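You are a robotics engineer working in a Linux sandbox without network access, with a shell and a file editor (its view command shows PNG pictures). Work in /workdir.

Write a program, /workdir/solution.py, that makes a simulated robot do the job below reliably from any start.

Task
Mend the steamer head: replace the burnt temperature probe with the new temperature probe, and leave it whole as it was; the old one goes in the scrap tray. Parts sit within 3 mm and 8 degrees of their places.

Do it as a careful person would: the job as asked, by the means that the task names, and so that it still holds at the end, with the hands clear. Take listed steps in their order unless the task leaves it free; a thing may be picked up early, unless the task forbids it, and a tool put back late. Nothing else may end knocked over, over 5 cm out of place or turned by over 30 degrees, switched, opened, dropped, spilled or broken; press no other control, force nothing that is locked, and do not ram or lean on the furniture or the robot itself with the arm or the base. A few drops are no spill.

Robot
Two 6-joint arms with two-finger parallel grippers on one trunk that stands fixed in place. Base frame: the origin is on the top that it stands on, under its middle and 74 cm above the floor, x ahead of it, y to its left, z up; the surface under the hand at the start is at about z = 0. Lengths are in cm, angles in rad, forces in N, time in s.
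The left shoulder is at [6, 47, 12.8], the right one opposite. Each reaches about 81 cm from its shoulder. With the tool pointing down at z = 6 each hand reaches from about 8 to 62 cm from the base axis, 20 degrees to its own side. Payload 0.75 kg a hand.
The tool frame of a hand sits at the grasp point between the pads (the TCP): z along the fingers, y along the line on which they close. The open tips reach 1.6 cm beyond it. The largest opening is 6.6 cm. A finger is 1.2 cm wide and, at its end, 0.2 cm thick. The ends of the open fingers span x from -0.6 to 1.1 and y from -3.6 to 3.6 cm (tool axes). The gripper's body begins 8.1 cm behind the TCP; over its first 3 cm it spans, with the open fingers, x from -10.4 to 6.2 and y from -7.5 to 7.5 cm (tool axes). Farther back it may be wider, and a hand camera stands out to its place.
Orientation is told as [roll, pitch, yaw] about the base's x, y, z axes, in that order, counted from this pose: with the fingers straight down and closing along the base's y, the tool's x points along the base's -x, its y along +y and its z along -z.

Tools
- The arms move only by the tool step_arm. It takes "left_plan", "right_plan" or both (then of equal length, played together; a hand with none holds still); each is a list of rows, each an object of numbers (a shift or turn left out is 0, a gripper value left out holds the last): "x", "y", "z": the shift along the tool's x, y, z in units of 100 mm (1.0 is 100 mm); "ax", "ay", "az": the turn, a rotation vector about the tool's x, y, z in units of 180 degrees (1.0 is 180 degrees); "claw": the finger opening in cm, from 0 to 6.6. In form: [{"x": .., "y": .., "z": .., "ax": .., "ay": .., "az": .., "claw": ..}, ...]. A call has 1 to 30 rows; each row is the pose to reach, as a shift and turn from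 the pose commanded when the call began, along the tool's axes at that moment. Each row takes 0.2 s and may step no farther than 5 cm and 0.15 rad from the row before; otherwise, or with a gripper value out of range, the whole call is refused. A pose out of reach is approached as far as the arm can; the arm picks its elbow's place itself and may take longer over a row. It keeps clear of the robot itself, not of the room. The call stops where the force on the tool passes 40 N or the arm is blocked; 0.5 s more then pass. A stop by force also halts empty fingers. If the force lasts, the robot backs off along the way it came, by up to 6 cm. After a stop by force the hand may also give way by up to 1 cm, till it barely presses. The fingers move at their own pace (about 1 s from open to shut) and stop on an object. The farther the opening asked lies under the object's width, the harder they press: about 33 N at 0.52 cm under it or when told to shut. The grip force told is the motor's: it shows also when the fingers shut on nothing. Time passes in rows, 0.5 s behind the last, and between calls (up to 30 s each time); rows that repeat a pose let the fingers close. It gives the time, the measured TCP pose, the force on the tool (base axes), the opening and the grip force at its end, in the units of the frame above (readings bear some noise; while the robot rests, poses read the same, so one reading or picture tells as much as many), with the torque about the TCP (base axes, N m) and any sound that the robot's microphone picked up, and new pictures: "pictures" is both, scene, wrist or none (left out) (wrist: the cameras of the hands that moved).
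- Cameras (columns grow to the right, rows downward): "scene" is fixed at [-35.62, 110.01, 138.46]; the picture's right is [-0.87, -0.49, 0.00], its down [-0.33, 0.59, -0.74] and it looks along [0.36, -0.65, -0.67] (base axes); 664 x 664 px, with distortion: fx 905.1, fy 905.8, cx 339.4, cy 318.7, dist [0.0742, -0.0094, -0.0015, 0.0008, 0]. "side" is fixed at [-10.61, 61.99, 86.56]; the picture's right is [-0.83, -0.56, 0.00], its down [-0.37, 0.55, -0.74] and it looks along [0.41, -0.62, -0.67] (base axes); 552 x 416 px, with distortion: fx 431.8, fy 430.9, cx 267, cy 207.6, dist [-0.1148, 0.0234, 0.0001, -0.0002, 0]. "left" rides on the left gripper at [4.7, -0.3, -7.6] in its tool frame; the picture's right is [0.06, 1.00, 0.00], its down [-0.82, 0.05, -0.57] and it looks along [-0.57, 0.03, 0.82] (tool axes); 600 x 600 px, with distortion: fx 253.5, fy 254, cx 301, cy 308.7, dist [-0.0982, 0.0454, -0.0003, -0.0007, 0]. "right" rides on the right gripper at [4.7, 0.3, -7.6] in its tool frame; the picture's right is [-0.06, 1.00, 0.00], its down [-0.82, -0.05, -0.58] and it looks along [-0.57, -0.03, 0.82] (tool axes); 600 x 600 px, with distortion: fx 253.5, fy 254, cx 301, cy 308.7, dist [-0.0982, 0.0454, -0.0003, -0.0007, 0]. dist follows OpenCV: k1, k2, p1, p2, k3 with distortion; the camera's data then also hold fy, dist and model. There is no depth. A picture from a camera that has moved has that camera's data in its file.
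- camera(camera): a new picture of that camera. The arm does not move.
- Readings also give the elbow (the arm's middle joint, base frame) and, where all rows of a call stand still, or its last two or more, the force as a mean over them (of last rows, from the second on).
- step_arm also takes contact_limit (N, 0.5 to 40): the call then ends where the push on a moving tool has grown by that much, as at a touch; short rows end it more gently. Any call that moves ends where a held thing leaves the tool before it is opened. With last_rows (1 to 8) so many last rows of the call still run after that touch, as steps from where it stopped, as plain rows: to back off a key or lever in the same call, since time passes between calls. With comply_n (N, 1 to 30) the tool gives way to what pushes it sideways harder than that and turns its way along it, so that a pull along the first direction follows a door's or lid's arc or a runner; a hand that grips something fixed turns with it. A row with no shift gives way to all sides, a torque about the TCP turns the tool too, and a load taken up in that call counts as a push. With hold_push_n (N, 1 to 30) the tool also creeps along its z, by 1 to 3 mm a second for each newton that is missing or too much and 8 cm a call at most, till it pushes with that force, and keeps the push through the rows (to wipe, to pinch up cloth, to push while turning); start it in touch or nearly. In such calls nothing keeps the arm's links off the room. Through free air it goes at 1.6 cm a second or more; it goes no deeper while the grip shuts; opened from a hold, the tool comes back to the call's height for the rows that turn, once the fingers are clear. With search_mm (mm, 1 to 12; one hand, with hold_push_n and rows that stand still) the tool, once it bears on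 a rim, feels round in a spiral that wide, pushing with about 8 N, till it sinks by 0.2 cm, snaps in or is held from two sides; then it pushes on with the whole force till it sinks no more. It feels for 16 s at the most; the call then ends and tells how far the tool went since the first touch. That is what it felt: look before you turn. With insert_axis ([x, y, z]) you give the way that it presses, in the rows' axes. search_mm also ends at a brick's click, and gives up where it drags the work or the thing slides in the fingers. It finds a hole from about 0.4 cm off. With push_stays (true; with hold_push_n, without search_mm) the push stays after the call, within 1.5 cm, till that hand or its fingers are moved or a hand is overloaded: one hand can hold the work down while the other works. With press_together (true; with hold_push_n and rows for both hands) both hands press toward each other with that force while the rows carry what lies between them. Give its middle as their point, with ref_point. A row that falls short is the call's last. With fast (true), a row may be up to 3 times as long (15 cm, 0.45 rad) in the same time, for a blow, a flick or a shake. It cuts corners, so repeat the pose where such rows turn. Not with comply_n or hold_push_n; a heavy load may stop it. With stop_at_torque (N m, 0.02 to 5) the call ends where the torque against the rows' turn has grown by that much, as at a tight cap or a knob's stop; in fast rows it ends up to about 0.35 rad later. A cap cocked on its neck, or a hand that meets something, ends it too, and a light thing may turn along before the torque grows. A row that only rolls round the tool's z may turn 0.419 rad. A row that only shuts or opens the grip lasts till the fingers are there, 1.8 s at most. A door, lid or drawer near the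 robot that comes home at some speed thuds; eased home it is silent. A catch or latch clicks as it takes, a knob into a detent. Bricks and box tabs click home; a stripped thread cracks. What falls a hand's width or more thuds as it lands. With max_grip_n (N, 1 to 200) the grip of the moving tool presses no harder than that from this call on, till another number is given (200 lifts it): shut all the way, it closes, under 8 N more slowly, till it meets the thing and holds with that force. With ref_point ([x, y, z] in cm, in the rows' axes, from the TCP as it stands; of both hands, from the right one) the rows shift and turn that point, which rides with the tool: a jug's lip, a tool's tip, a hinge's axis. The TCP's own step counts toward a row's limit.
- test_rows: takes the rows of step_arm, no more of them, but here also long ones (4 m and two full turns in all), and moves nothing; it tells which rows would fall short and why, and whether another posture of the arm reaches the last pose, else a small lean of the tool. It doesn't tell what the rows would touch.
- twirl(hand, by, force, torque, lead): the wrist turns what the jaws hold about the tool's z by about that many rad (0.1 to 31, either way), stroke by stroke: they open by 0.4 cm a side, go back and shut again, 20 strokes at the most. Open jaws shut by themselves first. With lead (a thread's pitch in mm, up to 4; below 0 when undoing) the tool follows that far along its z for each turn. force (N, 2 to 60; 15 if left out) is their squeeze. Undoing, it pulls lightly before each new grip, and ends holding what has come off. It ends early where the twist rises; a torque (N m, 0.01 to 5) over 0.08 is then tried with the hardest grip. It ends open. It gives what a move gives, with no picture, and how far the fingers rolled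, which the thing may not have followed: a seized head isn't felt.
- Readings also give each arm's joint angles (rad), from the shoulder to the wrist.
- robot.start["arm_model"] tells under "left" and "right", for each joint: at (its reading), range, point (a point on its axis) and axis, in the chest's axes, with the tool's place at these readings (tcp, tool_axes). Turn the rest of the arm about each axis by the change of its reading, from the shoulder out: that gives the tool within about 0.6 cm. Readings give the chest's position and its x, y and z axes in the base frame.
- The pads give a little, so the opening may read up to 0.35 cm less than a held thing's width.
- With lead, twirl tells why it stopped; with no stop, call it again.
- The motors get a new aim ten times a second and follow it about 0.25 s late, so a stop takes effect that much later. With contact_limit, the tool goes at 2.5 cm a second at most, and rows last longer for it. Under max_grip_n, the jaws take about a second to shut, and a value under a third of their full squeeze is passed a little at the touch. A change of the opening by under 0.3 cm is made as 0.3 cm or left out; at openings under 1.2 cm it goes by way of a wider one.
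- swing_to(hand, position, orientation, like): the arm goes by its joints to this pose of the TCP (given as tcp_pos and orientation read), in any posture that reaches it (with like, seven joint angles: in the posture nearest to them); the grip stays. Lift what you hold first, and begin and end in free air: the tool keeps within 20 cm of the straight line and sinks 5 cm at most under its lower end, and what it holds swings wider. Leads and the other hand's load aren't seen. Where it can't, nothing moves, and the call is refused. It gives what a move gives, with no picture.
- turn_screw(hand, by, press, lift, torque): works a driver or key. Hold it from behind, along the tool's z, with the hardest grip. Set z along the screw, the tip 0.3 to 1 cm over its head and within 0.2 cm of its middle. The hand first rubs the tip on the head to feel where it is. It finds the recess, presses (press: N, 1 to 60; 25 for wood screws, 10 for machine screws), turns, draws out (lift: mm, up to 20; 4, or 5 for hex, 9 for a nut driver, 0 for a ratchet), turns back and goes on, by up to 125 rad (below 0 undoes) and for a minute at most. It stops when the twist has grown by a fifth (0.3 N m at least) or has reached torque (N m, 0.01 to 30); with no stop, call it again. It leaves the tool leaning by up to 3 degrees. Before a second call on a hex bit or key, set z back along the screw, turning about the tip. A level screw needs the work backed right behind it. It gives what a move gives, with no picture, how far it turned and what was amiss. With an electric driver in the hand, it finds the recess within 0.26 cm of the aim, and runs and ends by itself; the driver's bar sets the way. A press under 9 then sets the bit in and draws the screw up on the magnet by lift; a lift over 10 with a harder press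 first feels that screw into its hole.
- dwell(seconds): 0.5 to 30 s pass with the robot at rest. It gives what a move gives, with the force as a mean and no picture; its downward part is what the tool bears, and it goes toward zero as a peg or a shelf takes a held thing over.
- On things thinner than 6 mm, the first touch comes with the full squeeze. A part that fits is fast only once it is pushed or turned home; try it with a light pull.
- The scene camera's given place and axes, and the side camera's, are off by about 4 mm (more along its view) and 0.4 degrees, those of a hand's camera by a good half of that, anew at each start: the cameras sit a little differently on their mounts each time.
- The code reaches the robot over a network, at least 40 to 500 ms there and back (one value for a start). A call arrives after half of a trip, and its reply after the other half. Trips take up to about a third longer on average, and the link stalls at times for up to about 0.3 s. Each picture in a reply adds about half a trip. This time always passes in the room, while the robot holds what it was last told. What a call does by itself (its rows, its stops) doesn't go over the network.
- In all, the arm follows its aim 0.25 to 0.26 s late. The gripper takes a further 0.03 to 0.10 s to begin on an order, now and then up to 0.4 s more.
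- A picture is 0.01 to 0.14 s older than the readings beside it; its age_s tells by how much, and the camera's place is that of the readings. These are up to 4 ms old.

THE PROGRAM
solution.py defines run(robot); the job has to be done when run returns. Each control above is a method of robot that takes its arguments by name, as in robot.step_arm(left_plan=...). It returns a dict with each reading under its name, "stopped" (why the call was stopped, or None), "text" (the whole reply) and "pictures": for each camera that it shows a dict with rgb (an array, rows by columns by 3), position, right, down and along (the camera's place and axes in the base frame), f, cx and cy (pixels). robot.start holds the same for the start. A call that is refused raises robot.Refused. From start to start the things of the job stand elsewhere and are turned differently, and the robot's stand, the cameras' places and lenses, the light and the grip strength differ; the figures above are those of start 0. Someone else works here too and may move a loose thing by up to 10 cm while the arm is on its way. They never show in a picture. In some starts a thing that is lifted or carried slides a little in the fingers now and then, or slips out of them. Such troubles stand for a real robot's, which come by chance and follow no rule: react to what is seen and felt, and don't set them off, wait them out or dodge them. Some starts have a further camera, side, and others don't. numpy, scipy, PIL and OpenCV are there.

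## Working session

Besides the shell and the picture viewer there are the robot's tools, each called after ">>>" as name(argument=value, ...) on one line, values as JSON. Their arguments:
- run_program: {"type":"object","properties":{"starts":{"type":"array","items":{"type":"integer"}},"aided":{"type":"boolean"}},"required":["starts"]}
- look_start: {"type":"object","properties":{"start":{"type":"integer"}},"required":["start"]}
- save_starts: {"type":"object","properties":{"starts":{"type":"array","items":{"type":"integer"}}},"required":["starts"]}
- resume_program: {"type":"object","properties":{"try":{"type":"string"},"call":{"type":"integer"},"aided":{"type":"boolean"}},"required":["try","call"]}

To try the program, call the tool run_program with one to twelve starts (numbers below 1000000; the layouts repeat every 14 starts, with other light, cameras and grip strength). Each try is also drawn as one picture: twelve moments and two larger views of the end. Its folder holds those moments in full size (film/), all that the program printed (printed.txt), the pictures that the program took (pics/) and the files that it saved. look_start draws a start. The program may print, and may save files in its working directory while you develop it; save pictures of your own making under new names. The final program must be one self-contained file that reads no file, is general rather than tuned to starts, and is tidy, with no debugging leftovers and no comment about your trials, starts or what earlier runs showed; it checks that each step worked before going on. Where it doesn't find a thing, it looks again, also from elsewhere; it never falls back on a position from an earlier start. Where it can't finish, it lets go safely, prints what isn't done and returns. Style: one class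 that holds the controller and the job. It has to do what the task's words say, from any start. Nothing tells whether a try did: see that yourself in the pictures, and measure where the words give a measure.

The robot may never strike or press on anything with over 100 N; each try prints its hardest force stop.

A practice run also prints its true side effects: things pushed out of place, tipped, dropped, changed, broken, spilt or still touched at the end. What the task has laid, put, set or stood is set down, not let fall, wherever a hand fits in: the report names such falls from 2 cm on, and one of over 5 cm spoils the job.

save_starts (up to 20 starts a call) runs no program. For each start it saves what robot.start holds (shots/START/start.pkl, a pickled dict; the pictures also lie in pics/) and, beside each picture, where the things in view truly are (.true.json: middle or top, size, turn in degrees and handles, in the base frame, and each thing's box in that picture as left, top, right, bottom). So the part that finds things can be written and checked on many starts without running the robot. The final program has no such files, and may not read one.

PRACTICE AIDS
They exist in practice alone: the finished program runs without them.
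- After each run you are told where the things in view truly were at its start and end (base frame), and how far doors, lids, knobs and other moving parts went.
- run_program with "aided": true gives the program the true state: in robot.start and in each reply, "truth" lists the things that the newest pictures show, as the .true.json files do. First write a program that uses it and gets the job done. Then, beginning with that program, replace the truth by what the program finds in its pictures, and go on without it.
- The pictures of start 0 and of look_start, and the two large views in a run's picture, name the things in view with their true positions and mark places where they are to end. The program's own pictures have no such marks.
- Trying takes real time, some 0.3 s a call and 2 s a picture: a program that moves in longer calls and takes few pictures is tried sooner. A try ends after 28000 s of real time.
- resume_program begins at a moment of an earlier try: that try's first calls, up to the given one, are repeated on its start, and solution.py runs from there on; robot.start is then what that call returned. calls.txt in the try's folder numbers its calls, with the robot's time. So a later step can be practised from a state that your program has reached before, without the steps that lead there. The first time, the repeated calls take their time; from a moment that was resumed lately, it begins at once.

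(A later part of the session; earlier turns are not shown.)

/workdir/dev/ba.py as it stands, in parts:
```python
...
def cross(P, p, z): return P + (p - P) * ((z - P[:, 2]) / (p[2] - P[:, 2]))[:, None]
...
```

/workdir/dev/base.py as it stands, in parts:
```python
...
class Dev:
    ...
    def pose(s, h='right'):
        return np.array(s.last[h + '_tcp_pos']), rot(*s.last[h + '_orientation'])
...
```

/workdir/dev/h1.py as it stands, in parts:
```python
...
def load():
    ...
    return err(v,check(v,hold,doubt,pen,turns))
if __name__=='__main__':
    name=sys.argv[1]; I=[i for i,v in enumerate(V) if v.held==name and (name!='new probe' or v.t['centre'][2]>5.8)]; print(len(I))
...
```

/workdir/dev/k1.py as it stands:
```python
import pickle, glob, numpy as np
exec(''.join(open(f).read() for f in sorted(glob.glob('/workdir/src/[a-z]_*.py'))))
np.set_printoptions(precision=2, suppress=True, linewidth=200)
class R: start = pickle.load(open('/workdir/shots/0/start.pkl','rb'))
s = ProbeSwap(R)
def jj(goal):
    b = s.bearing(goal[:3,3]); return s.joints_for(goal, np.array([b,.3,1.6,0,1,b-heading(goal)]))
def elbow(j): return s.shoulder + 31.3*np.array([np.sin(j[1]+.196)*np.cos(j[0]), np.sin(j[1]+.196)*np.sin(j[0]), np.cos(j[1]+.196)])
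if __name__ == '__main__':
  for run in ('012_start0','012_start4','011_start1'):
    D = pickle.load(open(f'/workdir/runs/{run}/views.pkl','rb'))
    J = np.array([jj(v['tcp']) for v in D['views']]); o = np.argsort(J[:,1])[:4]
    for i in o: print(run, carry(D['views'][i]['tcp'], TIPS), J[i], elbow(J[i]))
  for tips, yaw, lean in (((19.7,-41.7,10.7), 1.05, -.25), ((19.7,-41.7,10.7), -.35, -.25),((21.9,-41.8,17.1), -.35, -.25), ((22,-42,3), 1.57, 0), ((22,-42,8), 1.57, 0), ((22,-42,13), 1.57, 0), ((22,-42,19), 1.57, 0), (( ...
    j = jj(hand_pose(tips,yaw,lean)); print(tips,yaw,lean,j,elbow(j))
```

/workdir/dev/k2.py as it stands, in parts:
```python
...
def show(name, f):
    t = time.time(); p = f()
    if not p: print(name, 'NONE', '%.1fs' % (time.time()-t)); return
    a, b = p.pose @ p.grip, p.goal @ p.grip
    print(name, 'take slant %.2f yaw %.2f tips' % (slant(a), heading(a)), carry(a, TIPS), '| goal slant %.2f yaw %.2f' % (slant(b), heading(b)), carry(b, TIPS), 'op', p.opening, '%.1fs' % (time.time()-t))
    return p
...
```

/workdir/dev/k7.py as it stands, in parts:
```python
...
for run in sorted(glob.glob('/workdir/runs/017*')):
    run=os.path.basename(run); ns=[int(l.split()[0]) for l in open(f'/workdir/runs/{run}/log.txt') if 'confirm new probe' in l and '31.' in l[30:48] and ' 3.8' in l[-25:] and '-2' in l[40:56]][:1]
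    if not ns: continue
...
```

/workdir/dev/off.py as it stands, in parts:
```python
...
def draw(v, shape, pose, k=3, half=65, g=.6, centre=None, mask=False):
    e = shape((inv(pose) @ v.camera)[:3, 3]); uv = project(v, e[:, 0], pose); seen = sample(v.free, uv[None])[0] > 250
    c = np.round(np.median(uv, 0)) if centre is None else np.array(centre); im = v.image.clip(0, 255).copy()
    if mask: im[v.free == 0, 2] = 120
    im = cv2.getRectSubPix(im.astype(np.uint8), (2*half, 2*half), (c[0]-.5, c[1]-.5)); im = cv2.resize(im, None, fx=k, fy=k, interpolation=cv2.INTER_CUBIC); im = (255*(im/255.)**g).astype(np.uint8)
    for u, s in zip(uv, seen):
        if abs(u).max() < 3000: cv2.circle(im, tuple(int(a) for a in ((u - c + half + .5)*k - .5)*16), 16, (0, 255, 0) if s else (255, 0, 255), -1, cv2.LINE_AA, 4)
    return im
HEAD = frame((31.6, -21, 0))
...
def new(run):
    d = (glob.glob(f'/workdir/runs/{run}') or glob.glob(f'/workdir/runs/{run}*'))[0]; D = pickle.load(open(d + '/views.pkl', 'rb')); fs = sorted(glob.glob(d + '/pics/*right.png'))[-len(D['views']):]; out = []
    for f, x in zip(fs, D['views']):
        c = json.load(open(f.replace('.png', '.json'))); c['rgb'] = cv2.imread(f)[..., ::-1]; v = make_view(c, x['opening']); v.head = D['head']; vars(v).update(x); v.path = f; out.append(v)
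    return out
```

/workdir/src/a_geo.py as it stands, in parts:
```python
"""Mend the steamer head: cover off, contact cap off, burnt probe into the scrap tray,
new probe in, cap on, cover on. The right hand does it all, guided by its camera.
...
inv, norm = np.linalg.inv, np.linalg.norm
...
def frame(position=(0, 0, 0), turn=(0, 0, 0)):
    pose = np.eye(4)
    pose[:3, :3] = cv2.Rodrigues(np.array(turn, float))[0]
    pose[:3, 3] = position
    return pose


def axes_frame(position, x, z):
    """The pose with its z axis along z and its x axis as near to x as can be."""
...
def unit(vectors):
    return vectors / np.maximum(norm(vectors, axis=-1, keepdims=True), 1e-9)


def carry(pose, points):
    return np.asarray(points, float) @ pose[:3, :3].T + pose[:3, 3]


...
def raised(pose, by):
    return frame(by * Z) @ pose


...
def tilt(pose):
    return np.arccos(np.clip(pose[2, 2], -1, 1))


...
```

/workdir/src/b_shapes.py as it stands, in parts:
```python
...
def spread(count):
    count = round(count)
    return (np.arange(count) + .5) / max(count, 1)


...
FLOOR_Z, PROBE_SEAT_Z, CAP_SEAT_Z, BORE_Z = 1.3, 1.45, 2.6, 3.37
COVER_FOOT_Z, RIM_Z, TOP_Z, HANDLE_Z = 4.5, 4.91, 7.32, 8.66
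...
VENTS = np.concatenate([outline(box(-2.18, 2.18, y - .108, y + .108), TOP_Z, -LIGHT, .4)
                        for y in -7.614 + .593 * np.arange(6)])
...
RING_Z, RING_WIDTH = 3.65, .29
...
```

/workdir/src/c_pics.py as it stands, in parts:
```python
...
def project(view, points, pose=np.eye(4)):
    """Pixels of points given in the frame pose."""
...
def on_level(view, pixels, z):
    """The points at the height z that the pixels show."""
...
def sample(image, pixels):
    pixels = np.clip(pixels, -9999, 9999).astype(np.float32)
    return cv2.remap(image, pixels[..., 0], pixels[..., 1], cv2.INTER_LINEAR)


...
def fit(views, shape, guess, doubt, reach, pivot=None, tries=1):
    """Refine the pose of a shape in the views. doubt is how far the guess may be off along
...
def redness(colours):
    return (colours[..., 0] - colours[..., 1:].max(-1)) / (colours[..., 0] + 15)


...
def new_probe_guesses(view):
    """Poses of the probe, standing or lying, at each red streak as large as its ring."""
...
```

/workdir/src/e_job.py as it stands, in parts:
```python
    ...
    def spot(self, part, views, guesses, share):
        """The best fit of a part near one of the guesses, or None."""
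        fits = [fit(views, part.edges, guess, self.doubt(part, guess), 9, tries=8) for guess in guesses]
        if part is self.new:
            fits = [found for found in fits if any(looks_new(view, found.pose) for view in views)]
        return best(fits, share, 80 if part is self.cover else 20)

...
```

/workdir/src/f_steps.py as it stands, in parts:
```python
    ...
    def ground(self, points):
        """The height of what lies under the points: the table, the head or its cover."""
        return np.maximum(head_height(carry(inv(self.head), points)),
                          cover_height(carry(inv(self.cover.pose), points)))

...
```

>>> run_program(starts=[38,39,40,41,42,43,44,45], aided=true)

```text
start 38: the program ran to its end; ended at 283 s after 145 calls; force stops 0; side effects: none; picture: runs/018_start38/film.png
truly, at the start (base frame, cm): new temperature probe middle [37.4, 0.1, 2.4], turned 154.0 degrees; head cover middle [31.6, -20.7, 6.7], turned -90.0 degrees; head scrap top [23.3, -44.0, 0.4], turned -100.0 degrees; machine base middle [35.1, 45.0, 2.3], turned -90.0 degrees; wiring chart middle [63.5, 45.0, 13.3], turned -90.0 degrees; red lead middle [36.9, 24.5, 0.3]; red plug middle [28.0, 26.6, 0.7], turned 90.0 degrees; red plug middle [28.0, 22.4, 0.7], turned 90.0 degrees; scrap tray middle [23.3, -44.0, 1.1], turned -100.0 degrees; green plug middle [28.0, 18.1, 0.7], turned 90.0 degrees; green lead middle [36.9, 16.0, 0.3]; green plug middle [28.0, 13.9, 0.7], turned 90.0 degrees; steamer head leaflet middle [56.7, -14.5, 13.3], turned -82.0 degrees
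truly, at the end (base frame, cm): new temperature probe middle [32.0, -13.1, 3.6], turned -84.0 degrees; contact cap middle [33.4, -18.7, 2.8], turned 78.0 degrees; head cover middle [15.2, -18.4, 2.2], turned -90.0 degrees; burnt temperature probe middle [29.2, -27.3, 3.7], turned -95.0 degrees; head scrap top [23.3, -44.0, 0.4], turned -100.0 degrees; red probe wire middle [30.9, -17.7, 4.4]; brown probe wire middle [34.3, -16.9, 4.3]; machine base middle [35.1, 45.0, 2.3], turned -90.0 degrees; steamer head leaflet middle [56.7, -14.5, 13.3], turned -82.0 degrees; probe holder middle [22.8, 3.3, 1.2], turned -66.0 degrees; wiring chart middle [63.5, 45.0, 13.3], turned -90.0 degrees; red lead middle [36.9, 24.5, 0.3]; scrap tray middle [23.3, -44.0, 1.1], turned -100.0 degrees; red plug middle [28.0, 26.6, 0.7], turned 90.0 degrees; red plug middle [28.0, 22.4, 0.7], turned 90.0 degrees; green plug middle [28.0, 13.9, 0.7], turned 90.0 degrees

start 39: the program ran to its end; ended at 317 s after 146 calls; force stops 0; side effects: head probe old was dropped, not set down; picture: runs/018_start39/film.png
truly, at the start (base frame, cm): new temperature probe middle [27.1, -2.0, 2.4], turned -112.0 degrees; head cover middle [31.6, -20.7, 6.7], turned -90.0 degrees; head scrap top [25.2, -42.8, 0.4], turned -78.0 degrees; machine base middle [35.1, 45.0, 2.3], turned -90.0 degrees; wiring chart middle [63.5, 45.0, 13.3], turned -90.0 degrees; red lead middle [36.9, 24.6, 0.3]; red plug middle [28.0, 26.6, 0.7], turned 90.0 degrees; red plug middle [28.0, 22.4, 0.7], turned 90.0 degrees; scrap tray middle [25.2, -42.8, 1.1], turned -78.0 degrees; green plug middle [28.0, 18.1, 0.7], turned 90.0 degrees; green lead middle [36.9, 16.0, 0.3]; green plug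 middle [28.0, 13.9, 0.7], turned 90.0 degrees
truly, at the end (base frame, cm): new temperature probe middle [25.5, -4.9, 0.6], turned -87.0 degrees; contact cap middle [32.1, -17.6, 2.8], turned 125.0 degrees; head cover middle [15.4, -18.4, 2.2], turned -90.0 degrees; burnt temperature probe middle [28.8, -36.7, 0.6], turned 22.0 degrees; head scrap top [25.2, -42.8, 0.4], turned -78.0 degrees; red probe wire middle [30.1, -16.7, 4.6]; brown probe wire middle [33.9, -16.6, 4.2]; machine base middle [35.1, 45.0, 2.3], turned -90.0 degrees; probe holder middle [35.0, 1.0, 1.2], turned -124.0 degrees; wiring chart middle [63.5, 45.0, 13.3], turned -90.0 degrees; steamer head leaflet middle [58.7, -12.1, 13.3], turned -101.0 degrees; red lead middle [36.9, 24.6, 0.3]; red plug middle [28.0, 26.6, 0.7], turned 90.0 degrees; scrap tray middle [25.2, -42.8, 1.1], turned -78.0 degrees; green plug middle [28.0, 13.9, 0.7], turned 90.0 degrees; red plug middle [28.0, 22.4, 0.7], turned 90.0 degrees

start 40: the program ran to its end; ended at 300 s after 149 calls; force stops 0; side effects: head probe old was dropped, not set down; picture: runs/018_start40/film.png
truly, at the start (base frame, cm): new temperature probe middle [26.8, 8.5, 2.4], turned -172.0 degrees; head cover middle [31.6, -20.7, 6.7], turned -90.0 degrees; head scrap top [32.9, -46.4, 0.4], turned -50.0 degrees; machine base middle [35.1, 45.0, 2.3], turned -90.0 degrees; wiring chart middle [63.5, 45.0, 13.3], turned -90.0 degrees; red lead middle [36.9, 24.6, 0.3]; red plug middle [28.0, 26.6, 0.7], turned 90.0 degrees; red plug middle [28.0, 22.4, 0.7], turned 90.0 degrees; green plug middle [28.0, 18.1, 0.7], turned 90.0 degrees; green lead middle [36.9, 16.0, 0.3]; scrap tray middle [32.9,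 -46.4, 1.1], turned -50.0 degrees; green plug middle [28.0, 13.9, 0.7], turned 90.0 degrees
truly, at the end (base frame, cm): new temperature probe middle [30.5, -0.8, 0.6], turned -86.0 degrees; contact cap middle [32.2, -18.1, 3.7], turned -112.0 degrees; head cover middle [15.3, -18.5, 2.2], turned -90.0 degrees; burnt temperature probe middle [30.1, -36.1, 0.6], turned -147.0 degrees; head scrap top [32.9, -46.4, 0.4], turned -51.0 degrees; red probe wire middle [30.2, -16.1, 5.1]; brown probe wire middle [34.1, -16.1, 4.5]; machine base middle [35.1, 45.0, 2.3], turned -90.0 degrees; probe holder middle [37.0, -1.9, 1.2], turned -77.0 degrees; wiring chart middle [63.5, 45.0, 13.3], turned -90.0 degrees; steamer head leaflet middle [59.1, -9.3, 13.3], turned -85.0 degrees; red lead middle [36.9, 24.6, 0.3]; red plug middle [28.0, 26.6, 0.7], turned 90.0 degrees; scrap tray middle [32.9, -46.4, 1.1], turned -51.0 degrees; red plug middle [28.0, 22.4, 0.7], turned 90.0 degrees; green plug middle [28.0, 13.9, 0.7], turned 90.0 degrees

start 41: the program ran to its end; ended at 339 s after 158 calls; force stops 0; side effects: none; picture: runs/018_start41/film.png
truly, at the start (base frame, cm): new temperature probe middle [35.2, 2.3, 2.4], turned 27.0 degrees; head cover middle [31.6, -20.7, 6.7], turned -90.0 degrees; head scrap top [22.4, -42.5, 0.4], turned -70.0 degrees; machine base middle [35.1, 45.0, 2.3], turned -90.0 degrees; scrap tray middle [22.4, -42.5, 1.1], turned -70.0 degrees; wiring chart middle [63.5, 45.0, 13.3], turned -90.0 degrees; red lead middle [36.9, 24.6, 0.3]; red plug middle [28.0, 26.6, 0.7], turned 90.0 degrees; red plug middle [28.0, 22.4, 0.7], turned 90.0 degrees; steamer head leaflet middle [56.4, -14.8, 13.3], turned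 -92.0 degrees; green plug middle [28.0, 18.1, 0.7], turned 90.0 degrees; green lead middle [36.9, 16.0, 0.3]
truly, at the end (base frame, cm): new temperature probe middle [32.4, -12.7, 3.6], turned 72.0 degrees; contact cap middle [31.4, -18.1, 3.8], turned -100.0 degrees; head cover middle [15.2, -18.5, 2.2], turned -90.0 degrees; burnt temperature probe middle [24.1, -37.2, 2.8], turned -86.0 degrees; head scrap top [22.4, -42.5, 0.4], turned -70.0 degrees; red probe wire middle [29.6, -16.0, 4.9]; brown probe wire middle [33.6, -16.2, 4.8]; probe holder middle [29.6, 3.5, 1.2], turned -103.0 degrees; steamer head leaflet middle [56.4, -14.8, 13.3], turned -92.0 degrees; machine base middle [35.1, 45.0, 2.3], turned -90.0 degrees; scrap tray middle [22.4, -42.5, 1.1], turned -70.0 degrees; wiring chart middle [63.5, 45.0, 13.3], turned -90.0 degrees; green plug middle [28.0, 13.9, 0.7], turned 90.0 degrees; green lead middle [36.9, 16.0, 0.3]; red lead middle [36.9, 24.6, 0.3]; green plug middle [28.0, 18.1, 0.7], turned 90.0 degrees

start 42: the program ran to its end; ended at 308 s after 160 calls; force stops 0; side effects: none; picture: runs/018_start42/film.png
truly, at the start (base frame, cm): new temperature probe middle [46.0, -1.9, 2.4], turned 42.0 degrees; head cover middle [31.6, -20.7, 6.7], turned -90.0 degrees; head scrap top [21.7, -42.0, 0.4], turned -96.0 degrees; machine base middle [35.1, 45.0, 2.3], turned -90.0 degrees; wiring chart middle [63.5, 45.0, 13.3], turned -90.0 degrees; red lead middle [36.9, 24.6, 0.3]; red plug middle [28.0, 26.6, 0.7], turned 90.0 degrees; red plug middle [28.0, 22.4, 0.7], turned 90.0 degrees; steamer head leaflet middle [54.9, -32.0, 13.3], turned -96.0 degrees; green plug middle [28.0, 18.1, 0.7], turned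 90.0 degrees; green lead middle [36.9, 16.0, 0.3]; scrap tray middle [21.7, -42.0, 1.1], turned -96.0 degrees; green plug middle [28.0, 13.9, 0.7], turned 90.0 degrees
truly, at the end (base frame, cm): new temperature probe middle [32.7, -24.9, 1.9], turned 125.0 degrees; contact cap middle [32.0, -18.7, 3.9], turned -88.0 degrees; head cover middle [15.2, -18.5, 2.2], turned -90.0 degrees; burnt temperature probe middle [27.0, -25.4, 1.9], turned 173.0 degrees; head scrap top [21.7, -42.0, 0.4], turned -96.0 degrees; red probe wire middle [29.8, -16.3, 4.8]; brown probe wire middle [33.8, -16.1, 4.7]; machine base middle [35.1, 45.0, 2.3], turned -90.0 degrees; probe holder middle [38.4, 1.8, 1.2], turned -105.0 degrees; wiring chart middle [63.5, 45.0, 13.3], turned -90.0 degrees; steamer head leaflet middle [54.9, -32.0, 13.3], turned -96.0 degrees; scrap tray middle [21.7, -42.0, 1.1], turned -96.0 degrees; red lead middle [36.9, 24.6, 0.3]; red plug middle [28.0, 26.6, 0.7], turned 90.0 degrees; red plug middle [28.0, 22.4, 0.7], turned 90.0 degrees; green plug middle [28.0, 13.9, 0.7], turned 90.0 degrees

start 43: the program ran to its end; ended at 343 s after 148 calls; force stops 0; side effects: head probe old was dropped, not set down; picture: runs/018_start43/film.png
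truly, at the start (base frame, cm): new temperature probe middle [34.8, -3.2, 2.4], turned -6.0 degrees; head cover middle [31.6, -20.7, 6.7], turned -90.0 degrees; head scrap top [28.1, -43.3, 0.4], turned -86.0 degrees; machine base middle [35.1, 45.0, 2.3], turned -90.0 degrees; wiring chart middle [63.5, 45.0, 13.3], turned -90.0 degrees; red lead middle [36.9, 24.6, 0.3]; red plug middle [28.0, 26.6, 0.7], turned 90.0 degrees; red plug middle [28.0, 22.4, 0.7], turned 90.0 degrees; green plug middle [28.0, 18.1, 0.7], turned 90.0 degrees; green lead middle [36.9, 16.0, 0.3]; scrap tray middle [28.1, -43.3, 1.1], turned -86.0 degrees; green plug middle [28.0, 13.9, 0.7], turned 90.0 degrees; steamer head leaflet middle [59.1, -17.9, 13.3], turned -101.0 degrees
truly, at the end (base frame, cm): new temperature probe middle [21.6, 7.1, 0.6], turned -59.0 degrees; contact cap middle [33.4, -18.7, 2.8], turned 106.0 degrees; head cover middle [15.2, -18.4, 2.2], turned -90.0 degrees; burnt temperature probe middle [31.3, -36.3, 0.6], turned -98.0 degrees; head scrap top [28.1, -43.3, 0.4], turned -86.0 degrees; red probe wire middle [31.1, -17.7, 4.4]; brown probe wire middle [34.4, -16.8, 4.2]; machine base middle [35.1, 45.0, 2.3], turned -90.0 degrees; probe holder middle [33.7, 4.0, 1.2], turned -89.0 degrees; wiring chart middle [63.5, 45.0, 13.3], turned -90.0 degrees; steamer head leaflet middle [59.1, -17.9, 13.3], turned -101.0 degrees; scrap tray middle [28.1, -43.3, 1.1], turned -86.0 degrees; red lead middle [36.9, 24.6, 0.3]; red plug middle [28.0, 26.6, 0.7], turned 90.0 degrees; red plug middle [28.0, 22.4, 0.7], turned 90.0 degrees; green plug middle [28.0, 13.9, 0.7], turned 90.0 degrees

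start 44: the program ran to its end; ended at 346 s after 148 calls; force stops 0; side effects: head probe old was dropped, not set down; picture: runs/018_start44/film.png
truly, at the start (base frame, cm): new temperature probe middle [21.2, -1.0, 2.4], turned -82.0 degrees; head cover middle [31.6, -20.7, 6.7], turned -90.0 degrees; head scrap top [24.7, -41.6, 0.4], turned -83.0 degrees; machine base middle [35.1, 45.0, 2.3], turned -90.0 degrees; wiring chart middle [63.5, 45.0, 13.3], turned -90.0 degrees; red lead middle [36.9, 24.6, 0.3]; red plug middle [28.0, 26.6, 0.7], turned 90.0 degrees; scrap tray middle [24.7, -41.6, 1.1], turned -83.0 degrees; red plug middle [28.0, 22.4, 0.7], turned 90.0 degrees; steamer head leaflet middle [54.1, -29.1, 13.3], turned -102.0 degrees; green plug middle [28.0, 18.1, 0.7], turned 90.0 degrees; green lead middle [36.9, 16.0, 0.3]; green plug middle [28.0, 13.9, 0.7], turned 90.0 degrees
truly, at the end (base frame, cm): new temperature probe middle [27.6, -18.5, 1.9], turned -9.0 degrees; contact cap middle [33.1, -17.7, 2.8], turned 130.0 degrees; head cover middle [15.2, -18.2, 2.2], turned -90.0 degrees; burnt temperature probe middle [13.1, -30.2, 0.6], turned -32.0 degrees; head scrap top [24.7, -41.7, 0.4], turned -83.0 degrees; red probe wire middle [30.8, -16.9, 4.6]; brown probe wire middle [34.4, -16.4, 4.1]; machine base middle [35.1, 45.0, 2.3], turned -90.0 degrees; probe holder middle [38.2, 2.8, 1.2], turned -55.0 degrees; steamer head leaflet middle [54.1, -29.1, 13.3], turned -102.0 degrees; wiring chart middle [63.5, 45.0, 13.3], turned -90.0 degrees; red lead middle [36.9, 24.6, 0.3]; scrap tray middle [24.7, -41.7, 1.1], turned -83.0 degrees; red plug middle [28.0, 26.6, 0.7], turned 90.0 degrees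; green plug middle [28.0, 13.9, 0.7], turned 90.0 degrees; red plug middle [28.0, 22.4, 0.7], turned 90.0 degrees

start 45: the program ran to its end; ended at 308 s after 160 calls; force stops 0; side effects: none; picture: runs/018_start45/film.png
truly, at the start (base frame, cm): new temperature probe middle [25.8, 10.0, 2.4], turned -74.0 degrees; head cover middle [31.6, -20.7, 6.7], turned -90.0 degrees; head scrap top [23.5, -42.1, 0.4], turned -102.0 degrees; machine base middle [35.1, 45.0, 2.3], turned -90.0 degrees; scrap tray middle [23.5, -42.1, 1.1], turned -102.0 degrees; wiring chart middle [63.5, 45.0, 13.3], turned -90.0 degrees; steamer head leaflet middle [58.0, -32.4, 13.3], turned -88.0 degrees; red lead middle [36.9, 24.5, 0.3]; red plug middle [28.0, 26.6, 0.7], turned 90.0 degrees; red plug middle [28.0, 22.4, 0.7], turned 90.0 degrees; green plug middle [28.0, 18.1, 0.7], turned 90.0 degrees; green lead middle [36.9, 16.0, 0.3]
truly, at the end (base frame, cm): new temperature probe middle [30.8, -4.9, 0.6], turned 7.0 degrees; contact cap middle [30.3, -17.7, 2.8], turned 90.0 degrees; head cover middle [15.1, -18.3, 2.2], turned -90.0 degrees; burnt temperature probe middle [26.7, -33.0, 2.8], turned -101.0 degrees; head scrap top [23.5, -42.1, 0.4], turned -102.0 degrees; brown probe wire middle [32.7, -17.0, 4.5]; red probe wire middle [29.0, -16.4, 4.3]; probe holder middle [36.0, -0.5, 1.2], turned -124.0 degrees; machine base middle [35.1, 45.0, 2.3], turned -90.0 degrees; scrap tray middle [23.5, -42.1, 1.1], turned -102.0 degrees; steamer head leaflet middle [58.0, -32.4, 13.3], turned -88.0 degrees; wiring chart middle [63.5, 45.0, 13.3], turned -90.0 degrees; green plug middle [28.0, 13.9, 0.7], turned 90.0 degrees; green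 lead middle [36.9, 16.0, 0.3]; green plug middle [28.0, 18.1, 0.7], turned 90.0 degrees; red lead middle [36.9, 24.5, 0.3]
```

```bash
cd /workdir; for d in runs/018*; do echo -n "${d: -2}: "; grep -E "DROP|LANDED|Mishap" $d/log.txt | sed 's/.*DROP [a-z]* [a-z]* /D/; s/tilt.*//; s/.*true@[0-9]* /L/' | tr -d ',' | tr -s ' ' | tr '\n' ' '; echo; done; cd dev; cat > k8.py <<'EOF'
from off import *
def cases():
    if os.path.exists('/tmp/drops.pkl'): return pickle.load(open('/tmp/drops.pkl','rb'))
    out=[]
    for d in sorted(glob.glob('/workdir/runs/01[68]*')):
        V=new(os.path.basename(d))
        for name in ('burnt probe','new probe','contact cap'):
            A=[v for v in V if getattr(v,'tag',None)==name]
            T=[t for v in A for t in v.truth or [] if t['name'].replace('temperature ','')==name]
            if A and T:
                for v in A: v.truth=None
                out.append(SimpleNamespace(run=d[-2:],name=name,views=A,t=T[-1],head=A[0].head,true=carry(A[0].head@inv(HEAD),T[-1]['centre']),around=getattr(A[0],'around',carry(A[0].head,(0,2,0)))))
    pickle.dump(out,open('/tmp/drops.pkl','wb')); return out
C=cases()
if __name__=='__main__':
    ims=[]
    for name in ('burnt probe','new probe','contact cap'):
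        for c in C:
            if c.name==name and int(c.run)>30:
                v=c.views[-1]; uv=project(v,c.true); im=draw(v,lambda e:VENTS[:1],frame((0,0,-99)),k=1,half=62,centre=np.round(uv).clip(0,600)); cv2.putText(im,c.run,(2,14),0,.45,(255,255,0)); ims.append(im)
    show(ims,8)
EOF
python3 k8.py
```

```text
38: D[ 29.5 -27.21 8.53]  L[29.2 -27.3 3.7] 0 -95.0 D[ 33.25 -14.34 8.93]  L[32.0 -13.1 3.6] 90 -84.0 D[ 31.38 -18.65 8.95]  L[33.4 -18.7 2.8] 98 78.0 
39: D[ 28.48 -32.96 8.37]  L[28.8 -36.7 0.6] 90 22.0 D[27.54 -4.57 8.24]  L[25.5 -4.9 0.6] 90 -87.0 D[ 31.57 -16.75 8.9 ]  L[32.1 -17.6 2.8] 98 125.0 
40: D[ 32.67 -39. 8.53]  L[30.1 -36.1 0.6] 90 -147.0 D[27.9 -0.75 8.5 ]  L[30.5 -0.8 0.6] 90 -86.0 D[ 31.7 -17.73 8.94]  L[32.2 -18.1 3.7] 61 -112.0 
41: D[ 24.37 -37.21 8.7 ]  L[24.1 -37.2 2.8] 0 -86.0 D[ 32.23 -16.43 9.01]  L[32.4 -12.7 3.6] 91 72.0 D[ 31.64 -17.37 8.96]  L[31.4 -18.1 3.8] 61 -100.0 
42: D[ 27.52 -29.93 8.42]  L[27.0 -25.4 1.9] 90 173.0 D[ 31.74 -20.63 9.21]  L[32.7 -24.9 1.9] 90 125.0 D[ 31.67 -18.58 8.86]  L[32.0 -18.7 3.9] 50 -88.0 
43: D[ 29.51 -35.94 8.61]  L[31.3 -36.3 0.6] 90 -98.0 D[34.01 -6.81 8.14]  L[21.6 7.1 0.6] 90 -59.0 D[ 31.7 -18.67 9.04]  L[33.4 -18.7 2.8] 98 106.0 
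44: D[ 27.71 -33.69 8.61]  L[13.1 -30.2 0.6] 90 -32.0 D[ 31.26 -19.92 9.24]  L[27.6 -18.5 1.9] 90 -9.0 D[ 31.85 -16.52 9.1 ]  L[33.1 -17.7 2.8] 98 130.0 
45: D[ 27.1 -32.92 8.71]  L[26.7 -33.0 2.8] 0 -101.0 D[27.92 -3.27 8.88]  L[30.8 -4.9 0.6] 90 7.0 D[ 31.45 -16.9 8.89]  L[30.3 -17.7 2.8] 98 90.0 
```

View /tmp/m.png

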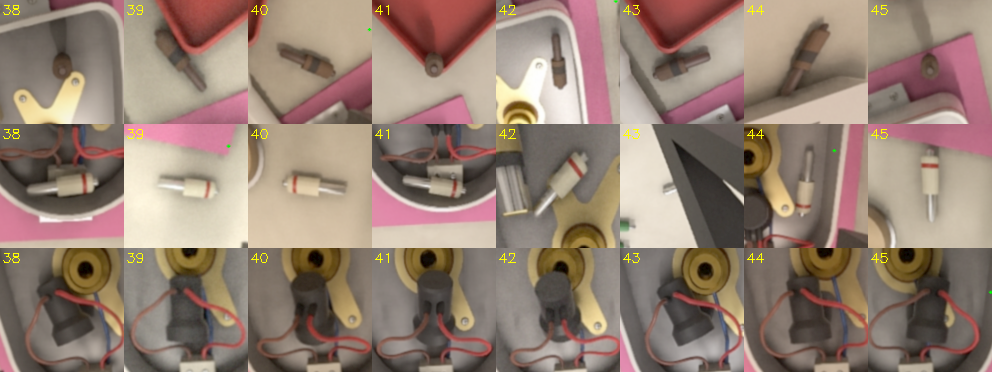

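```bash
cd /workdir/dev; cat > r1.py <<'EOF'
from k8 import *
import k1, time
from multiprocessing import Pool
s=k1.s
AXES = np.array([(np.sin(t)*np.cos(a), np.sin(t)*np.sin(a), np.cos(t)) for t in (0,.3,.6,.9,1.2,np.pi/2,1.72) for a in 2*np.pi*spread(1+23*np.sin(t))])
def fallen_guesses(views, part, centre, ground, count=8, span=7):
    heights = part.profile[-1,1]*np.array([.03,.2,.35,.5,.65,.85])
    radii = np.interp(heights, *part.profile[1:-1].T[::-1])[:,None]
    steps = np.arange(-span-5, span+5.1, .2)
    grid = np.stack(np.broadcast_arrays(steps, steps[:,None], 0),-1) + centre*[1,1,0]
    relief = ground(grid.reshape(-1,3)).reshape(grid.shape[:2]).astype(np.float32)
    places = grid[25:-25:2,25:-25:2].reshape(-1,3)
    lights = [np.log(np.where(v.free[...,None]>0, v.image, np.nan)+10).astype(np.float32) for v in views]
    rings = [cv2.dilate(cv2.morphologyEx(redness(v.image), cv2.MORPH_TOPHAT, np.ones((11,11))), np.ones((5,5))) for v in views]
    found=[]
    for axis in AXES:
        spines = places[:,None] + (heights-part.middle[2])[:,None]*axis
        under = sample(relief, (spines-grid[0,0])[...,:2]/.2)
        spines += (under + radii[:,0]*norm(axis[:2]) - spines[...,2]).max(1)[:,None,None]*Z
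        feet = spines[:,0]-heights[0]*axis
        score=0
        for view,light,ring in zip(views,lights,rings):
            ray = unit(spines[:,3]-view.camera[:3,3])
            side = unit(np.cross(axis,ray))[:,None]
            ahead = np.cross(ray, side[:,0])[:,None]
            outward = np.concatenate([side.repeat(6,1), -side.repeat(6,1), -ahead, ahead],1)
            steep = abs(ray@axis)[:,None,None]
            border = np.concatenate([spines+radii*side, spines-radii*side, feet[:,None]-ahead*steep*radii[0], (feet+part.profile[-1,1]*.95*axis)[:,None]+ahead*steep*radii[-1]],1)
            inside, outside = (sample(light, project(view, border+k*outward)) for k in (-.25,.25))
            if part.name=='new probe':
                contrast = np.minimum(norm(outside-inside,axis=2)/1.7,.3)
                facing = -.59*unit(np.cross(side[:,0],axis))*np.sign((np.cross(side[:,0],axis)*ray).sum(1))[:,None]
                red = sample(ring, project(view, feet[:,None]+np.outer([RING_Z,2.2,2.7],axis)+facing[:,None]))
                extra = np.minimum(red[:,0],.25)-red[:,1:].max(1)
            else:
                contrast = np.clip((outside-inside).mean(2),-.2,.4); extra = -.5*np.nan_to_num(inside.mean(2).std(1),nan=.1)
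            score = score+np.nan_to_num(contrast).mean(1)+extra
        found += [(score[i], feet[i], axis) for i in np.argsort(-score)[:10]]
    found.sort(key=lambda x:-x[0]); out=[]
    for sc,foot,axis in found:
        if len(out)<count and all(norm(foot+2*axis-carry(p,2*Z))>.8 or axis@p[:3,2]<.85 for p in out):
            out.append(axes_frame(foot, np.cross(Z+.3*Y,axis), axis))
    return out
def job(i):
    c=C[i]; s.head=c.head; s.cover.pose=c.head@frame((-16.6,2,-COVER_FOOT_Z)); part={'burnt probe':s.old,'new probe':s.new,'contact cap':s.cap}[c.name]
    t=time.time(); G=fallen_guesses(c.views,part,c.around,s.ground); t1=time.time()-t
    mid=(0,.2,2) if part is s.cap else (0,0,2.35)
    d=[norm(carry(g,mid)-c.true) for g in G]
    F=[fit(c.views,part.edges,g,(.4,.4,.4,.15,.15,.3 if part is s.cap else .001),9,tries=4) for g in G]
    o=np.argsort([-f.hits*f.share for f in F]); f=F[o[0]]; e=[norm(carry(x.pose,mid)-c.true) for x in F]
    return '%s %-11s rank %d d %.1f | best err %.1f tilt %3.0f/%3.0f share %.2f hits %3.0f | rank of true %d | worst false %.2f | %.0f+%.0fs'%(c.run,c.name,np.argmin(d),min(d),e[o[0]],np.degrees(tilt(f.pose)),c.t['tilt'],f.share,f.hits,[e[k]<1 for k in o].index(True) if min(e)<1 else -1,max([x.share for x,k in zip(F,e) if k>1.5],default=0),t1,time.time()-t-t1)
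if __name__=='__main__':
    with Pool(2) as P:
        for l in sorted(P.map(job,[i for i,c in enumerate(C) if c.name in sys.argv[1]]),key=lambda l:l[3:12]): print(l)
EOF
time python3 r1.py "burnt probe new probe contact cap"
```

```text
22 burnt probe rank 3 d 0.3 | best err 0.0 tilt   1/  0 share 0.93 hits  84 | rank of true 0 | worst false 0.43 | 1+2s
38 burnt probe rank 3 d 1.0 | best err 7.5 tilt  66/  0 share 0.43 hits  78 | rank of true 3 | worst false 0.48 | 1+3s
39 burnt probe rank 2 d 0.5 | best err 0.9 tilt  50/ 90 share 0.52 hits 101 | rank of true 0 | worst false 0.50 | 1+3s
40 burnt probe rank 1 d 0.5 | best err 1.2 tilt  67/ 90 share 0.48 hits  90 | rank of true 4 | worst false 0.48 | 1+3s
41 burnt probe rank 1 d 3.3 | best err 5.5 tilt  92/  0 share 0.48 hits  95 | rank of true -1 | worst false 0.49 | 1+3s
42 burnt probe rank 0 d 0.5 | best err 0.1 tilt  93/ 90 share 0.81 hits 159 | rank of true 0 | worst false 0.60 | 1+3s
43 burnt probe rank 0 d 2.7 | best err 4.0 tilt  74/ 90 share 0.52 hits 101 | rank of true -1 | worst false 0.61 | 1+3s
44 burnt probe rank 5 d 17.3 | best err 22.7 tilt 101/ 90 share 0.51 hits  90 | rank of true -1 | worst false 0.51 | 1+3s
45 burnt probe rank 0 d 7.1 | best err 7.7 tilt  66/  0 share 0.48 hits  93 | rank of true -1 | worst false 0.48 | 1+3s
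21 contact cap rank 4 d 2.1 | best err 4.9 tilt  51/ 98 share 0.27 hits  68 | rank of true -1 | worst false 0.27 | 1+2s
22 contact cap rank 2 d 0.5 | best err 0.1 tilt  58/ 58 share 0.66 hits 167 | rank of true 0 | worst false 0.33 | 1+2s
23 contact cap rank 6 d 0.5 | best err 0.1 tilt   6/  6 share 0.70 hits 152 | rank of true 0 | worst false 0.26 | 1+2s
24 contact cap rank 6 d 1.0 | best err 0.2 tilt  10/  6 share 0.55 hits 124 | rank of true 0 | worst false 0.33 | 1+2s
25 contact cap rank 4 d 0.5 | best err 0.2 tilt   1/  5 share 0.63 hits 139 | rank of true 0 | worst false 0.32 | 1+2s
26 contact cap rank 5 d 7.0 | best err 8.1 tilt  56/  6 share 0.31 hits  75 | rank of true -1 | worst false 0.35 | 1+2s
38 contact cap rank 3 d 0.8 | best err 0.4 tilt  96/ 98 share 0.72 hits 213 | rank of true 0 | worst false 0.30 | 1+3s
39 contact cap rank 5 d 0.8 | best err 1.4 tilt  82/ 98 share 0.38 hits 134 | rank of true 4 | worst false 0.31 | 1+3s
40 contact cap rank 2 d 0.3 | best err 0.2 tilt  60/ 61 share 0.64 hits 244 | rank of true 0 | worst false 0.30 | 1+3s
41 contact cap rank 1 d 0.1 | best err 0.2 tilt  60/ 61 share 0.74 hits 276 | rank of true 0 | worst false 0.30 | 1+3s
42 contact cap rank 2 d 0.3 | best err 0.2 tilt  49/ 50 share 0.68 hits 249 | rank of true 0 | worst false 0.31 | 1+4s
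43 contact cap rank 0 d 0.4 | best err 0.3 tilt  96/ 98 share 0.72 hits 220 | rank of true 0 | worst false 0.29 | 1+4s
44 contact cap rank 2 d 0.5 | best err 0.3 tilt  96/ 98 share 0.72 hits 217 | rank of true 0 | worst false 0.25 | 1+4s
45 contact cap rank 2 d 0.1 | best err 0.2 tilt  97/ 98 share 0.66 hits 196 | rank of true 0 | worst false 0.33 | 1+3s
22 new probe   rank 7 d 1.4 | best err 6.2 tilt  45/  0 share 0.37 hits  61 | rank of true -1 | worst false 0.37 | 1+2s
38 new probe   rank 0 d 0.3 | best err 0.1 tilt  95/ 90 share 0.70 hits 190 | rank of true 0 | worst false 0.45 | 1+3s
39 new probe   rank 1 d 0.5 | best err 0.9 tilt  95/ 90 share 0.68 hits 188 | rank of true 0 | worst false 0.31 | 1+3s
40 new probe   rank 0 d 0.5 | best err 1.0 tilt  84/ 90 share 0.70 hits 190 | rank of true 1 | worst false 0.49 | 1+4s
41 new probe   rank 0 d 0.3 | best err 0.1 tilt  95/ 91 share 0.67 hits 185 | rank of true 0 | worst false 0.36 | 1+3s
42 new probe   rank 1 d 0.3 | best err 0.2 tilt  98/ 90 share 0.64 hits 175 | rank of true 0 | worst false 0.48 | 1+3s
43 new probe   rank 7 d 23.1 | best err 24.8 tilt  22/ 90 share 0.27 hits  69 | rank of true -1 | worst false 0.27 | 1+1s
44 new probe   rank 2 d 3.5 | best err 3.9 tilt  50/ 90 share 0.43 hits 119 | rank of true -1 | worst false 0.43 | 1+3s
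45 new probe   rank 2 d 0.4 | best err 0.7 tilt  96/ 90 share 0.74 hits 203 | rank of true 0 | worst false 0.30 | 1+3s
real	1m7.785s
user	2m9.194s
sys	0m0.426s
```

```bash
cd /workdir/dev; cat > r2.py <<'EOF'
from off import *
import k1
s=k1.s
def cols(v,pose,hs,r):
    facing = r*unit(carry(inv(pose), v.camera[:3, 3]) * [1, 1, 0])
    c=np.log(sample(v.image, project(v, np.outer(hs,Z)+facing, pose)[None])[0]+10); return np.c_[c[:,0]-c[:,1],c[:,1]-c[:,2],c.mean(1)]
B=[];Cp=[];N=[]
for run in sorted(glob.glob('/workdir/runs/017*')+glob.glob('/workdir/runs/018*')):
    L=open(run+'/log.txt').read().splitlines(); V=new(os.path.basename(run))
    for key,out,z,hs,r,e in (('confirm burnt probe ok',B,PROBE_SEAT_Z,[2.2,2.6,3,3.65,4.05],.58,burnt_probe_edges),('confirm contact cap ok',Cp,CAP_SEAT_Z,[1.8,2.5,3.2],1.08,cap_edges)):
        ns=[int(l.split()[0]) for l in L if key in l][:1]
        for n in ns:
            for v in [v for v in V if v.n<=n][-2:]: out.append(cols(v,fit([v],e,raised(v.head,z),(.12,.008),6,tries=2).pose,hs,r))
    ns=[int(l.split()[0]) for l in L if 'confirm new probe ok' in l][:1]
    for n in ns:
        for v in [v for v in V if v.n<=n][-2:]:
            f=s.spot(s.new,[v],new_probe_guesses(v),.5)
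            if f: N.append(cols(v,f.pose,[2.2,2.6,3,3.65,4.05],.58))
for name,A in (('burnt',B),('cap',Cp),('new',N)):
    A=np.array(A); print(name,len(A))
    for k in range(A.shape[1]): print('  ',A[:,k].mean(0),A[:,k].min(0),A[:,k].max(0))
EOF
python3 r2.py
```

```text
burnt 38
   [0.36 0.42 3.19] [0.19 0.2  2.89] [0.52 0.63 3.42]
   [0.25 0.22 3.13] [0.05 0.06 2.83] [0.49 0.42 3.57]
   [0.32 0.29 3.4 ] [0.12 0.13 3.04] [0.47 0.44 3.75]
   [0.36 0.36 3.54] [0.25 0.23 3.36] [0.46 0.51 3.84]
   [0.35 0.35 3.63] [0.26 0.23 3.42] [0.45 0.46 3.99]
cap 40
   [0.14 0.18 3.42] [0.06 0.06 3.22] [0.24 0.32 3.68]
   [0.14 0.19 3.47] [0.03 0.05 3.27] [0.26 0.34 3.76]
   [0.15 0.2  3.43] [0.04 0.06 3.24] [0.28 0.34 3.74]
new 38
   [0.15 0.31 4.67] [0.08 0.24 4.48] [0.23 0.4  4.94]
   [0.15 0.32 4.7 ] [0.09 0.24 4.53] [0.24 0.39 4.99]
   [0.15 0.32 4.72] [0.09 0.23 4.52] [0.24 0.39 5.  ]
   [0.61 0.4  4.12] [0.28 0.26 3.88] [0.87 0.57 4.69]
   [0.15 0.29 4.83] [0.07 0.21 4.6 ] [0.26 0.36 5.24]
```

```bash
cd /workdir; for k in "burnt probe" "contact cap" "new probe" "scrap tray" "head cover"; do echo -n "$k: "; grep -h "confirm $k ok" runs/01[578]*/log.txt | sed 's/.*ok \[//; s/\].*//' | tr -d , | awk '{m=($1+$2)/2; print m, ($1<$2?$1:$2)}' | sort -n | head -7 | tr '\n' ';'; echo; done; cd dev; cat > r1.py <<'EOF'
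from k8 import *
import k1, time
from multiprocessing import Pool
s=k1.s
AXES = np.array([(np.sin(t)*np.cos(a), np.sin(t)*np.sin(a), np.cos(t)) for t in (0,.3,.6,.9,1.2,np.pi/2,1.72) for a in 2*np.pi*spread(1+23*np.sin(t))])
s.old.tint,s.cap.tint,s.new.tint=(.33,.32),(.12,.16),(.15,.3)
def likeness(view, part, feet, axis):
    length = part.profile[-1,1]
    heights = length*np.array([.05,.2,.35,.5,.65,.85]); radii = np.interp(heights, *part.profile[1:-1].T[::-1])[:,None]
    spines = feet[:,None]+heights[:,None]*axis
    ray = unit(spines[:,3:4]-view.camera[:3,3]); side = unit(np.cross(axis,ray)); ahead = np.cross(ray,side); facing=np.cross(axis,side)
    steep = abs(ray@axis)[...,None]
    outward = np.concatenate([side.repeat(6,1), -side.repeat(6,1), -ahead, ahead],1)
    border = np.concatenate([spines+radii*side, spines-radii*side, feet[:,None]-ahead*steep*radii[0], feet[:,None]+.95*length*axis+ahead*steep*radii[-1]],1)
    inside, outside = (sample(view.light, project(view, border+k*outward)) for k in (-.25,.25))
    body = sample(view.light, project(view, spines[:,3:]+.7*radii[3:]*facing))
    if part.name=='new probe':
        contrast = np.minimum(norm(outside-inside,axis=2)/1.7,.3).mean(1)
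        ring = sample(view.ring, project(view, feet[:,None]+RING_Z*axis+.59*facing))[:,0]
        contrast += np.minimum(ring,.25)-.2; body=body[:,:2]
    else:
        contrast = np.clip((outside-inside).mean(2),-.2,.4).mean(1)-.3*inside.mean(2).std(1)
    off = np.maximum(abs(-np.diff(body,axis=2)-part.tint)-.1,0).sum(2).mean(1)
    return np.nan_to_num(contrast-off,nan=-1)
def prep(v):
    v.light=np.log(np.where(v.free[...,None]>0, v.image, np.nan)+10).astype(np.float32)
    v.ring=cv2.dilate(cv2.morphologyEx(redness(v.image), cv2.MORPH_TOPHAT, np.ones((11,11))), np.ones((5,5)))
def fallen_guesses(view, part, ground, count=6):
    heights = part.profile[-1,1]*np.array([.03,.2,.35,.5,.65,.85])
    radii = np.interp(heights, *part.profile[1:-1].T[::-1])
    steps = np.arange(-20, 20, .2)
    grid = np.stack(np.broadcast_arrays(steps, steps[:,None], 0),-1) + on_level(view,(300,200),2)[0]*[1,1,0]
    relief = ground(grid.reshape(-1,3)).reshape(grid.shape[:2]).astype(np.float32)
    places = grid[25:-25:2,25:-25:2].reshape(-1,3)
    places = places[sample(view.free, project(view,places+2*Z)[None])[0]>250]
    if part.name=='contact cap': places=places[norm(places-carry(s.head,3*Y),axis=1)<7]
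    if not len(places): return []
    found=[]
    for axis in AXES:
        spines = places[:,None] + (heights-part.middle[2])[:,None]*axis
        under = sample(relief, (spines-grid[0,0])[...,:2]/.2)
        feet = places-part.middle[2]*axis+(under + radii*norm(axis[:2]) - spines[...,2]).max(1)[:,None]*Z
        score=likeness(view,part,feet,axis)
        found += [(score[i], feet[i], axis) for i in np.argsort(-score)[:10]]
    found.sort(key=lambda x:-x[0]); out=[]
    for sc,foot,axis in found:
        if len(out)<count and all(norm(foot+2*axis-carry(p,2*Z))>.8 or axis@p[:3,2]<.85 for p in out):
            out.append(axes_frame(foot, np.cross(Z+.3*Y,axis), axis))
    return out
def job(i):
    c=C[i]; s.head=c.head; s.cover.pose=c.head@frame((-16.6,2,-COVER_FOOT_Z)); part={'burnt probe':s.old,'new probe':s.new,'contact cap':s.cap}[c.name]
    out='%s %-5s %3d'%(c.run,c.name[:5],c.t['tilt']); t=time.time()
    for v in c.views:
        prep(v); G=fallen_guesses(v,part,s.ground); mid=(0,.2,2) if part is s.cap else (0,0,2.35); eye=v.camera[:3,3]
        if not G: out+=' | none'; continue
        F=[fit([v],part.edges,g,(.4,.4,.4,.15,.15,.3 if part is s.cap else .001),9,tries=4) for g in G]
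        for f in F: f.like=likeness(v,part,f.pose[None,:3,3],f.pose[:3,2])[0]; f.err=norm(carry(f.pose,mid)-c.true)
        T=[f for f in F if f.err<1.6]; W=[f for f in F if f.err>2.2]; key=lambda f:f.share+f.like
        fm=lambda L:'%.2f %5.2f'%(max(L,key=key).share,max(L,key=key).like) if L else '    -     '
        out+=' | '+fm(T)+(' %3.0f'%np.degrees(tilt(max(T,key=key).pose)) if T else '    ')+' x '+fm(W)
    return out+' %.0fs'%(time.time()-t)
if __name__=='__main__':
    with Pool(2) as P:
        for l in sorted(P.map(job,[i for i,c in enumerate(C) if c.name in sys.argv[1]]),key=lambda l:l[3:8]): print(l)
EOF
time python3 r1.py "burnt probe new probe contact cap"
```

```text
burnt probe: 0.615 0.52;0.62 0.55;0.625 0.48;0.63 0.56;0.635 0.56;0.64 0.55;0.64 0.58;
contact cap: 0.48 0.43;0.585 0.49;0.585 0.51;0.59 0.52;0.59 0.54;0.59 0.55;0.595 0.54;
new probe: 0.56 0.54;0.59 0.56;0.605 0.58;0.61 0.58;0.615 0.59;0.62 0.55;0.625 0.59;
scrap tray: 0.77 0.67;0.785 0.69;0.785 0.69;0.83 0.71;0.835 0.74;0.85 0.75;0.85 0.78;
head cover: 0.865 0.83;0.865 0.84;0.87 0.84;0.875 0.84;0.875 0.85;0.875 0.85;0.875 0.85;
22 burnt   0 | 0.96  0.31   1 x 0.73  0.29 | 0.90  0.28   1 x 0.69  0.29 4s
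38 burnt   0 | 0.82  0.27  22 x 0.74  0.05 | 0.97  0.32   1 x 0.77  0.25 | 0.94  0.33   1 x 0.69  0.33 6s
39 burnt  90 | 0.73  0.24  46 x 0.50  0.21 | 0.78  0.19   8 x 0.74  0.07 | 0.65  0.25  32 x 0.68  0.24 6s
40 burnt  90 | 0.49  0.32  79 x 0.58  0.23 | 0.53  0.32  68 x     -      | 0.52  0.31  65 x 0.59  0.33 6s
41 burnt   0 | 0.48  0.07  28 x 0.59  0.18 |     -          x 0.55  0.22 | 0.60  0.15  13 x 0.65  0.12 7s
42 burnt  90 | 0.81  0.27  95 x 0.68  0.26 | 0.82  0.33  94 x 0.69  0.09 | 0.83  0.34  94 x     -      7s
43 burnt  90 | 0.80  0.20  95 x 0.64 -0.11 | 0.77  0.19  90 x     -      | 0.67  0.09  65 x 0.72  0.13 7s
44 burnt  90 |     -          x 0.71  0.27 |     -          x 0.50  0.25 |     -          x 0.75  0.20 8s
45 burnt   0 | 0.73  0.18  17 x 0.78  0.22 | 0.85  0.15   6 x 0.73  0.20 | 0.56  0.23  17 x 0.51  0.25 8s
21 conta  98 | 0.36  0.14  37 x 0.27  0.23 | 0.64  0.19 100 x 0.38  0.31 3s
22 conta  58 |     -          x 0.33  0.27 | 0.71  0.17  58 x 0.26  0.17 3s
23 conta   6 | 0.40  0.27  34 x 0.21  0.20 | 0.79  0.28   3 x 0.36  0.32 3s
24 conta   6 | 0.72  0.15   8 x 0.27  0.26 | 0.80  0.30   2 x 0.34  0.33 3s
25 conta   5 | 0.41  0.20  53 x 0.24  0.26 | 0.81  0.27   1 x 0.24  0.27 3s
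26 conta   6 | 0.40  0.19  33 x 0.23  0.13 | 0.83  0.24   2 x 0.40  0.28 3s
38 conta  98 | 0.71 -0.07 101 x 0.26  0.02 | 0.76 -0.09  96 x 0.35  0.28 | 0.71  0.19  98 x 0.39  0.28 4s
39 conta  98 | 0.35  0.23  17 x 0.32  0.24 | 0.38  0.06   7 x 0.35  0.27 | 0.46  0.26  46 x 0.33  0.25 5s
40 conta  61 | 0.47  0.16  27 x 0.25  0.23 | 0.52  0.22  71 x 0.40  0.28 | 0.45  0.26  75 x 0.34  0.30 5s
41 conta  61 |     -          x 0.37  0.23 | 0.79 -0.02  60 x 0.33  0.23 | 0.69  0.27  60 x 0.27  0.31 5s
42 conta  50 | 0.49  0.24  38 x 0.26  0.27 | 0.70  0.20  49 x 0.40  0.26 | 0.71  0.27  49 x 0.38  0.28 5s
43 conta  98 | 0.39  0.01  33 x 0.32  0.25 | 0.38 -0.03  17 x 0.32  0.24 |     -          x 0.34  0.27 6s
44 conta  98 | 0.42  0.24  62 x 0.28  0.23 | 0.35  0.29  27 x 0.34  0.17 | 0.33 -0.14  51 x 0.25  0.22 6s
45 conta  98 | 0.41  0.25  21 x 0.29  0.28 | 0.49  0.30  71 x 0.33  0.21 | 0.45  0.30  72 x 0.28  0.15 6s
22 new p   0 | 0.88  0.18  15 x 0.41  0.03 | 0.40  0.26  55 x 0.41  0.16 4s
38 new p  90 | 0.68  0.35  97 x     -      | 0.66  0.33  98 x     -      | 0.76  0.35  95 x 0.73  0.01 6s
39 new p  90 | 0.73  0.28  98 x 0.62 -0.09 | 0.63  0.29  93 x 0.66  0.04 | 0.70  0.29  97 x 0.68  0.20 6s
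40 new p  90 |     -          x 0.47  0.30 | 0.68  0.30  94 x     -      | 0.74  0.30  98 x 0.29 -0.02 6s
41 new p  91 | 0.68  0.35 101 x 0.51  0.14 | 0.52  0.31  53 x 0.39  0.33 | 0.78  0.35  96 x 0.34 -0.09 7s
42 new p  90 | 0.71  0.34  93 x 0.53  0.29 | 0.74  0.34 102 x 0.74  0.30 | 0.65  0.32 101 x 0.28 -0.01 7s
43 new p  90 |     -          x 0.30  0.22 | 0.81  0.23  92 x     -      |     -          x 0.31  0.22 7s
44 new p  90 |     -          x 0.63  0.28 | 0.61  0.29  92 x 0.61  0.25 | 0.45  0.27  39 x 0.38  0.30 7s
45 new p  90 | 0.58  0.16  20 x 0.33  0.20 | 0.69  0.27 100 x     -      | 0.82  0.31  93 x     -      8s
real	1m30.986s
user	2m53.918s
sys	0m2.569s
```

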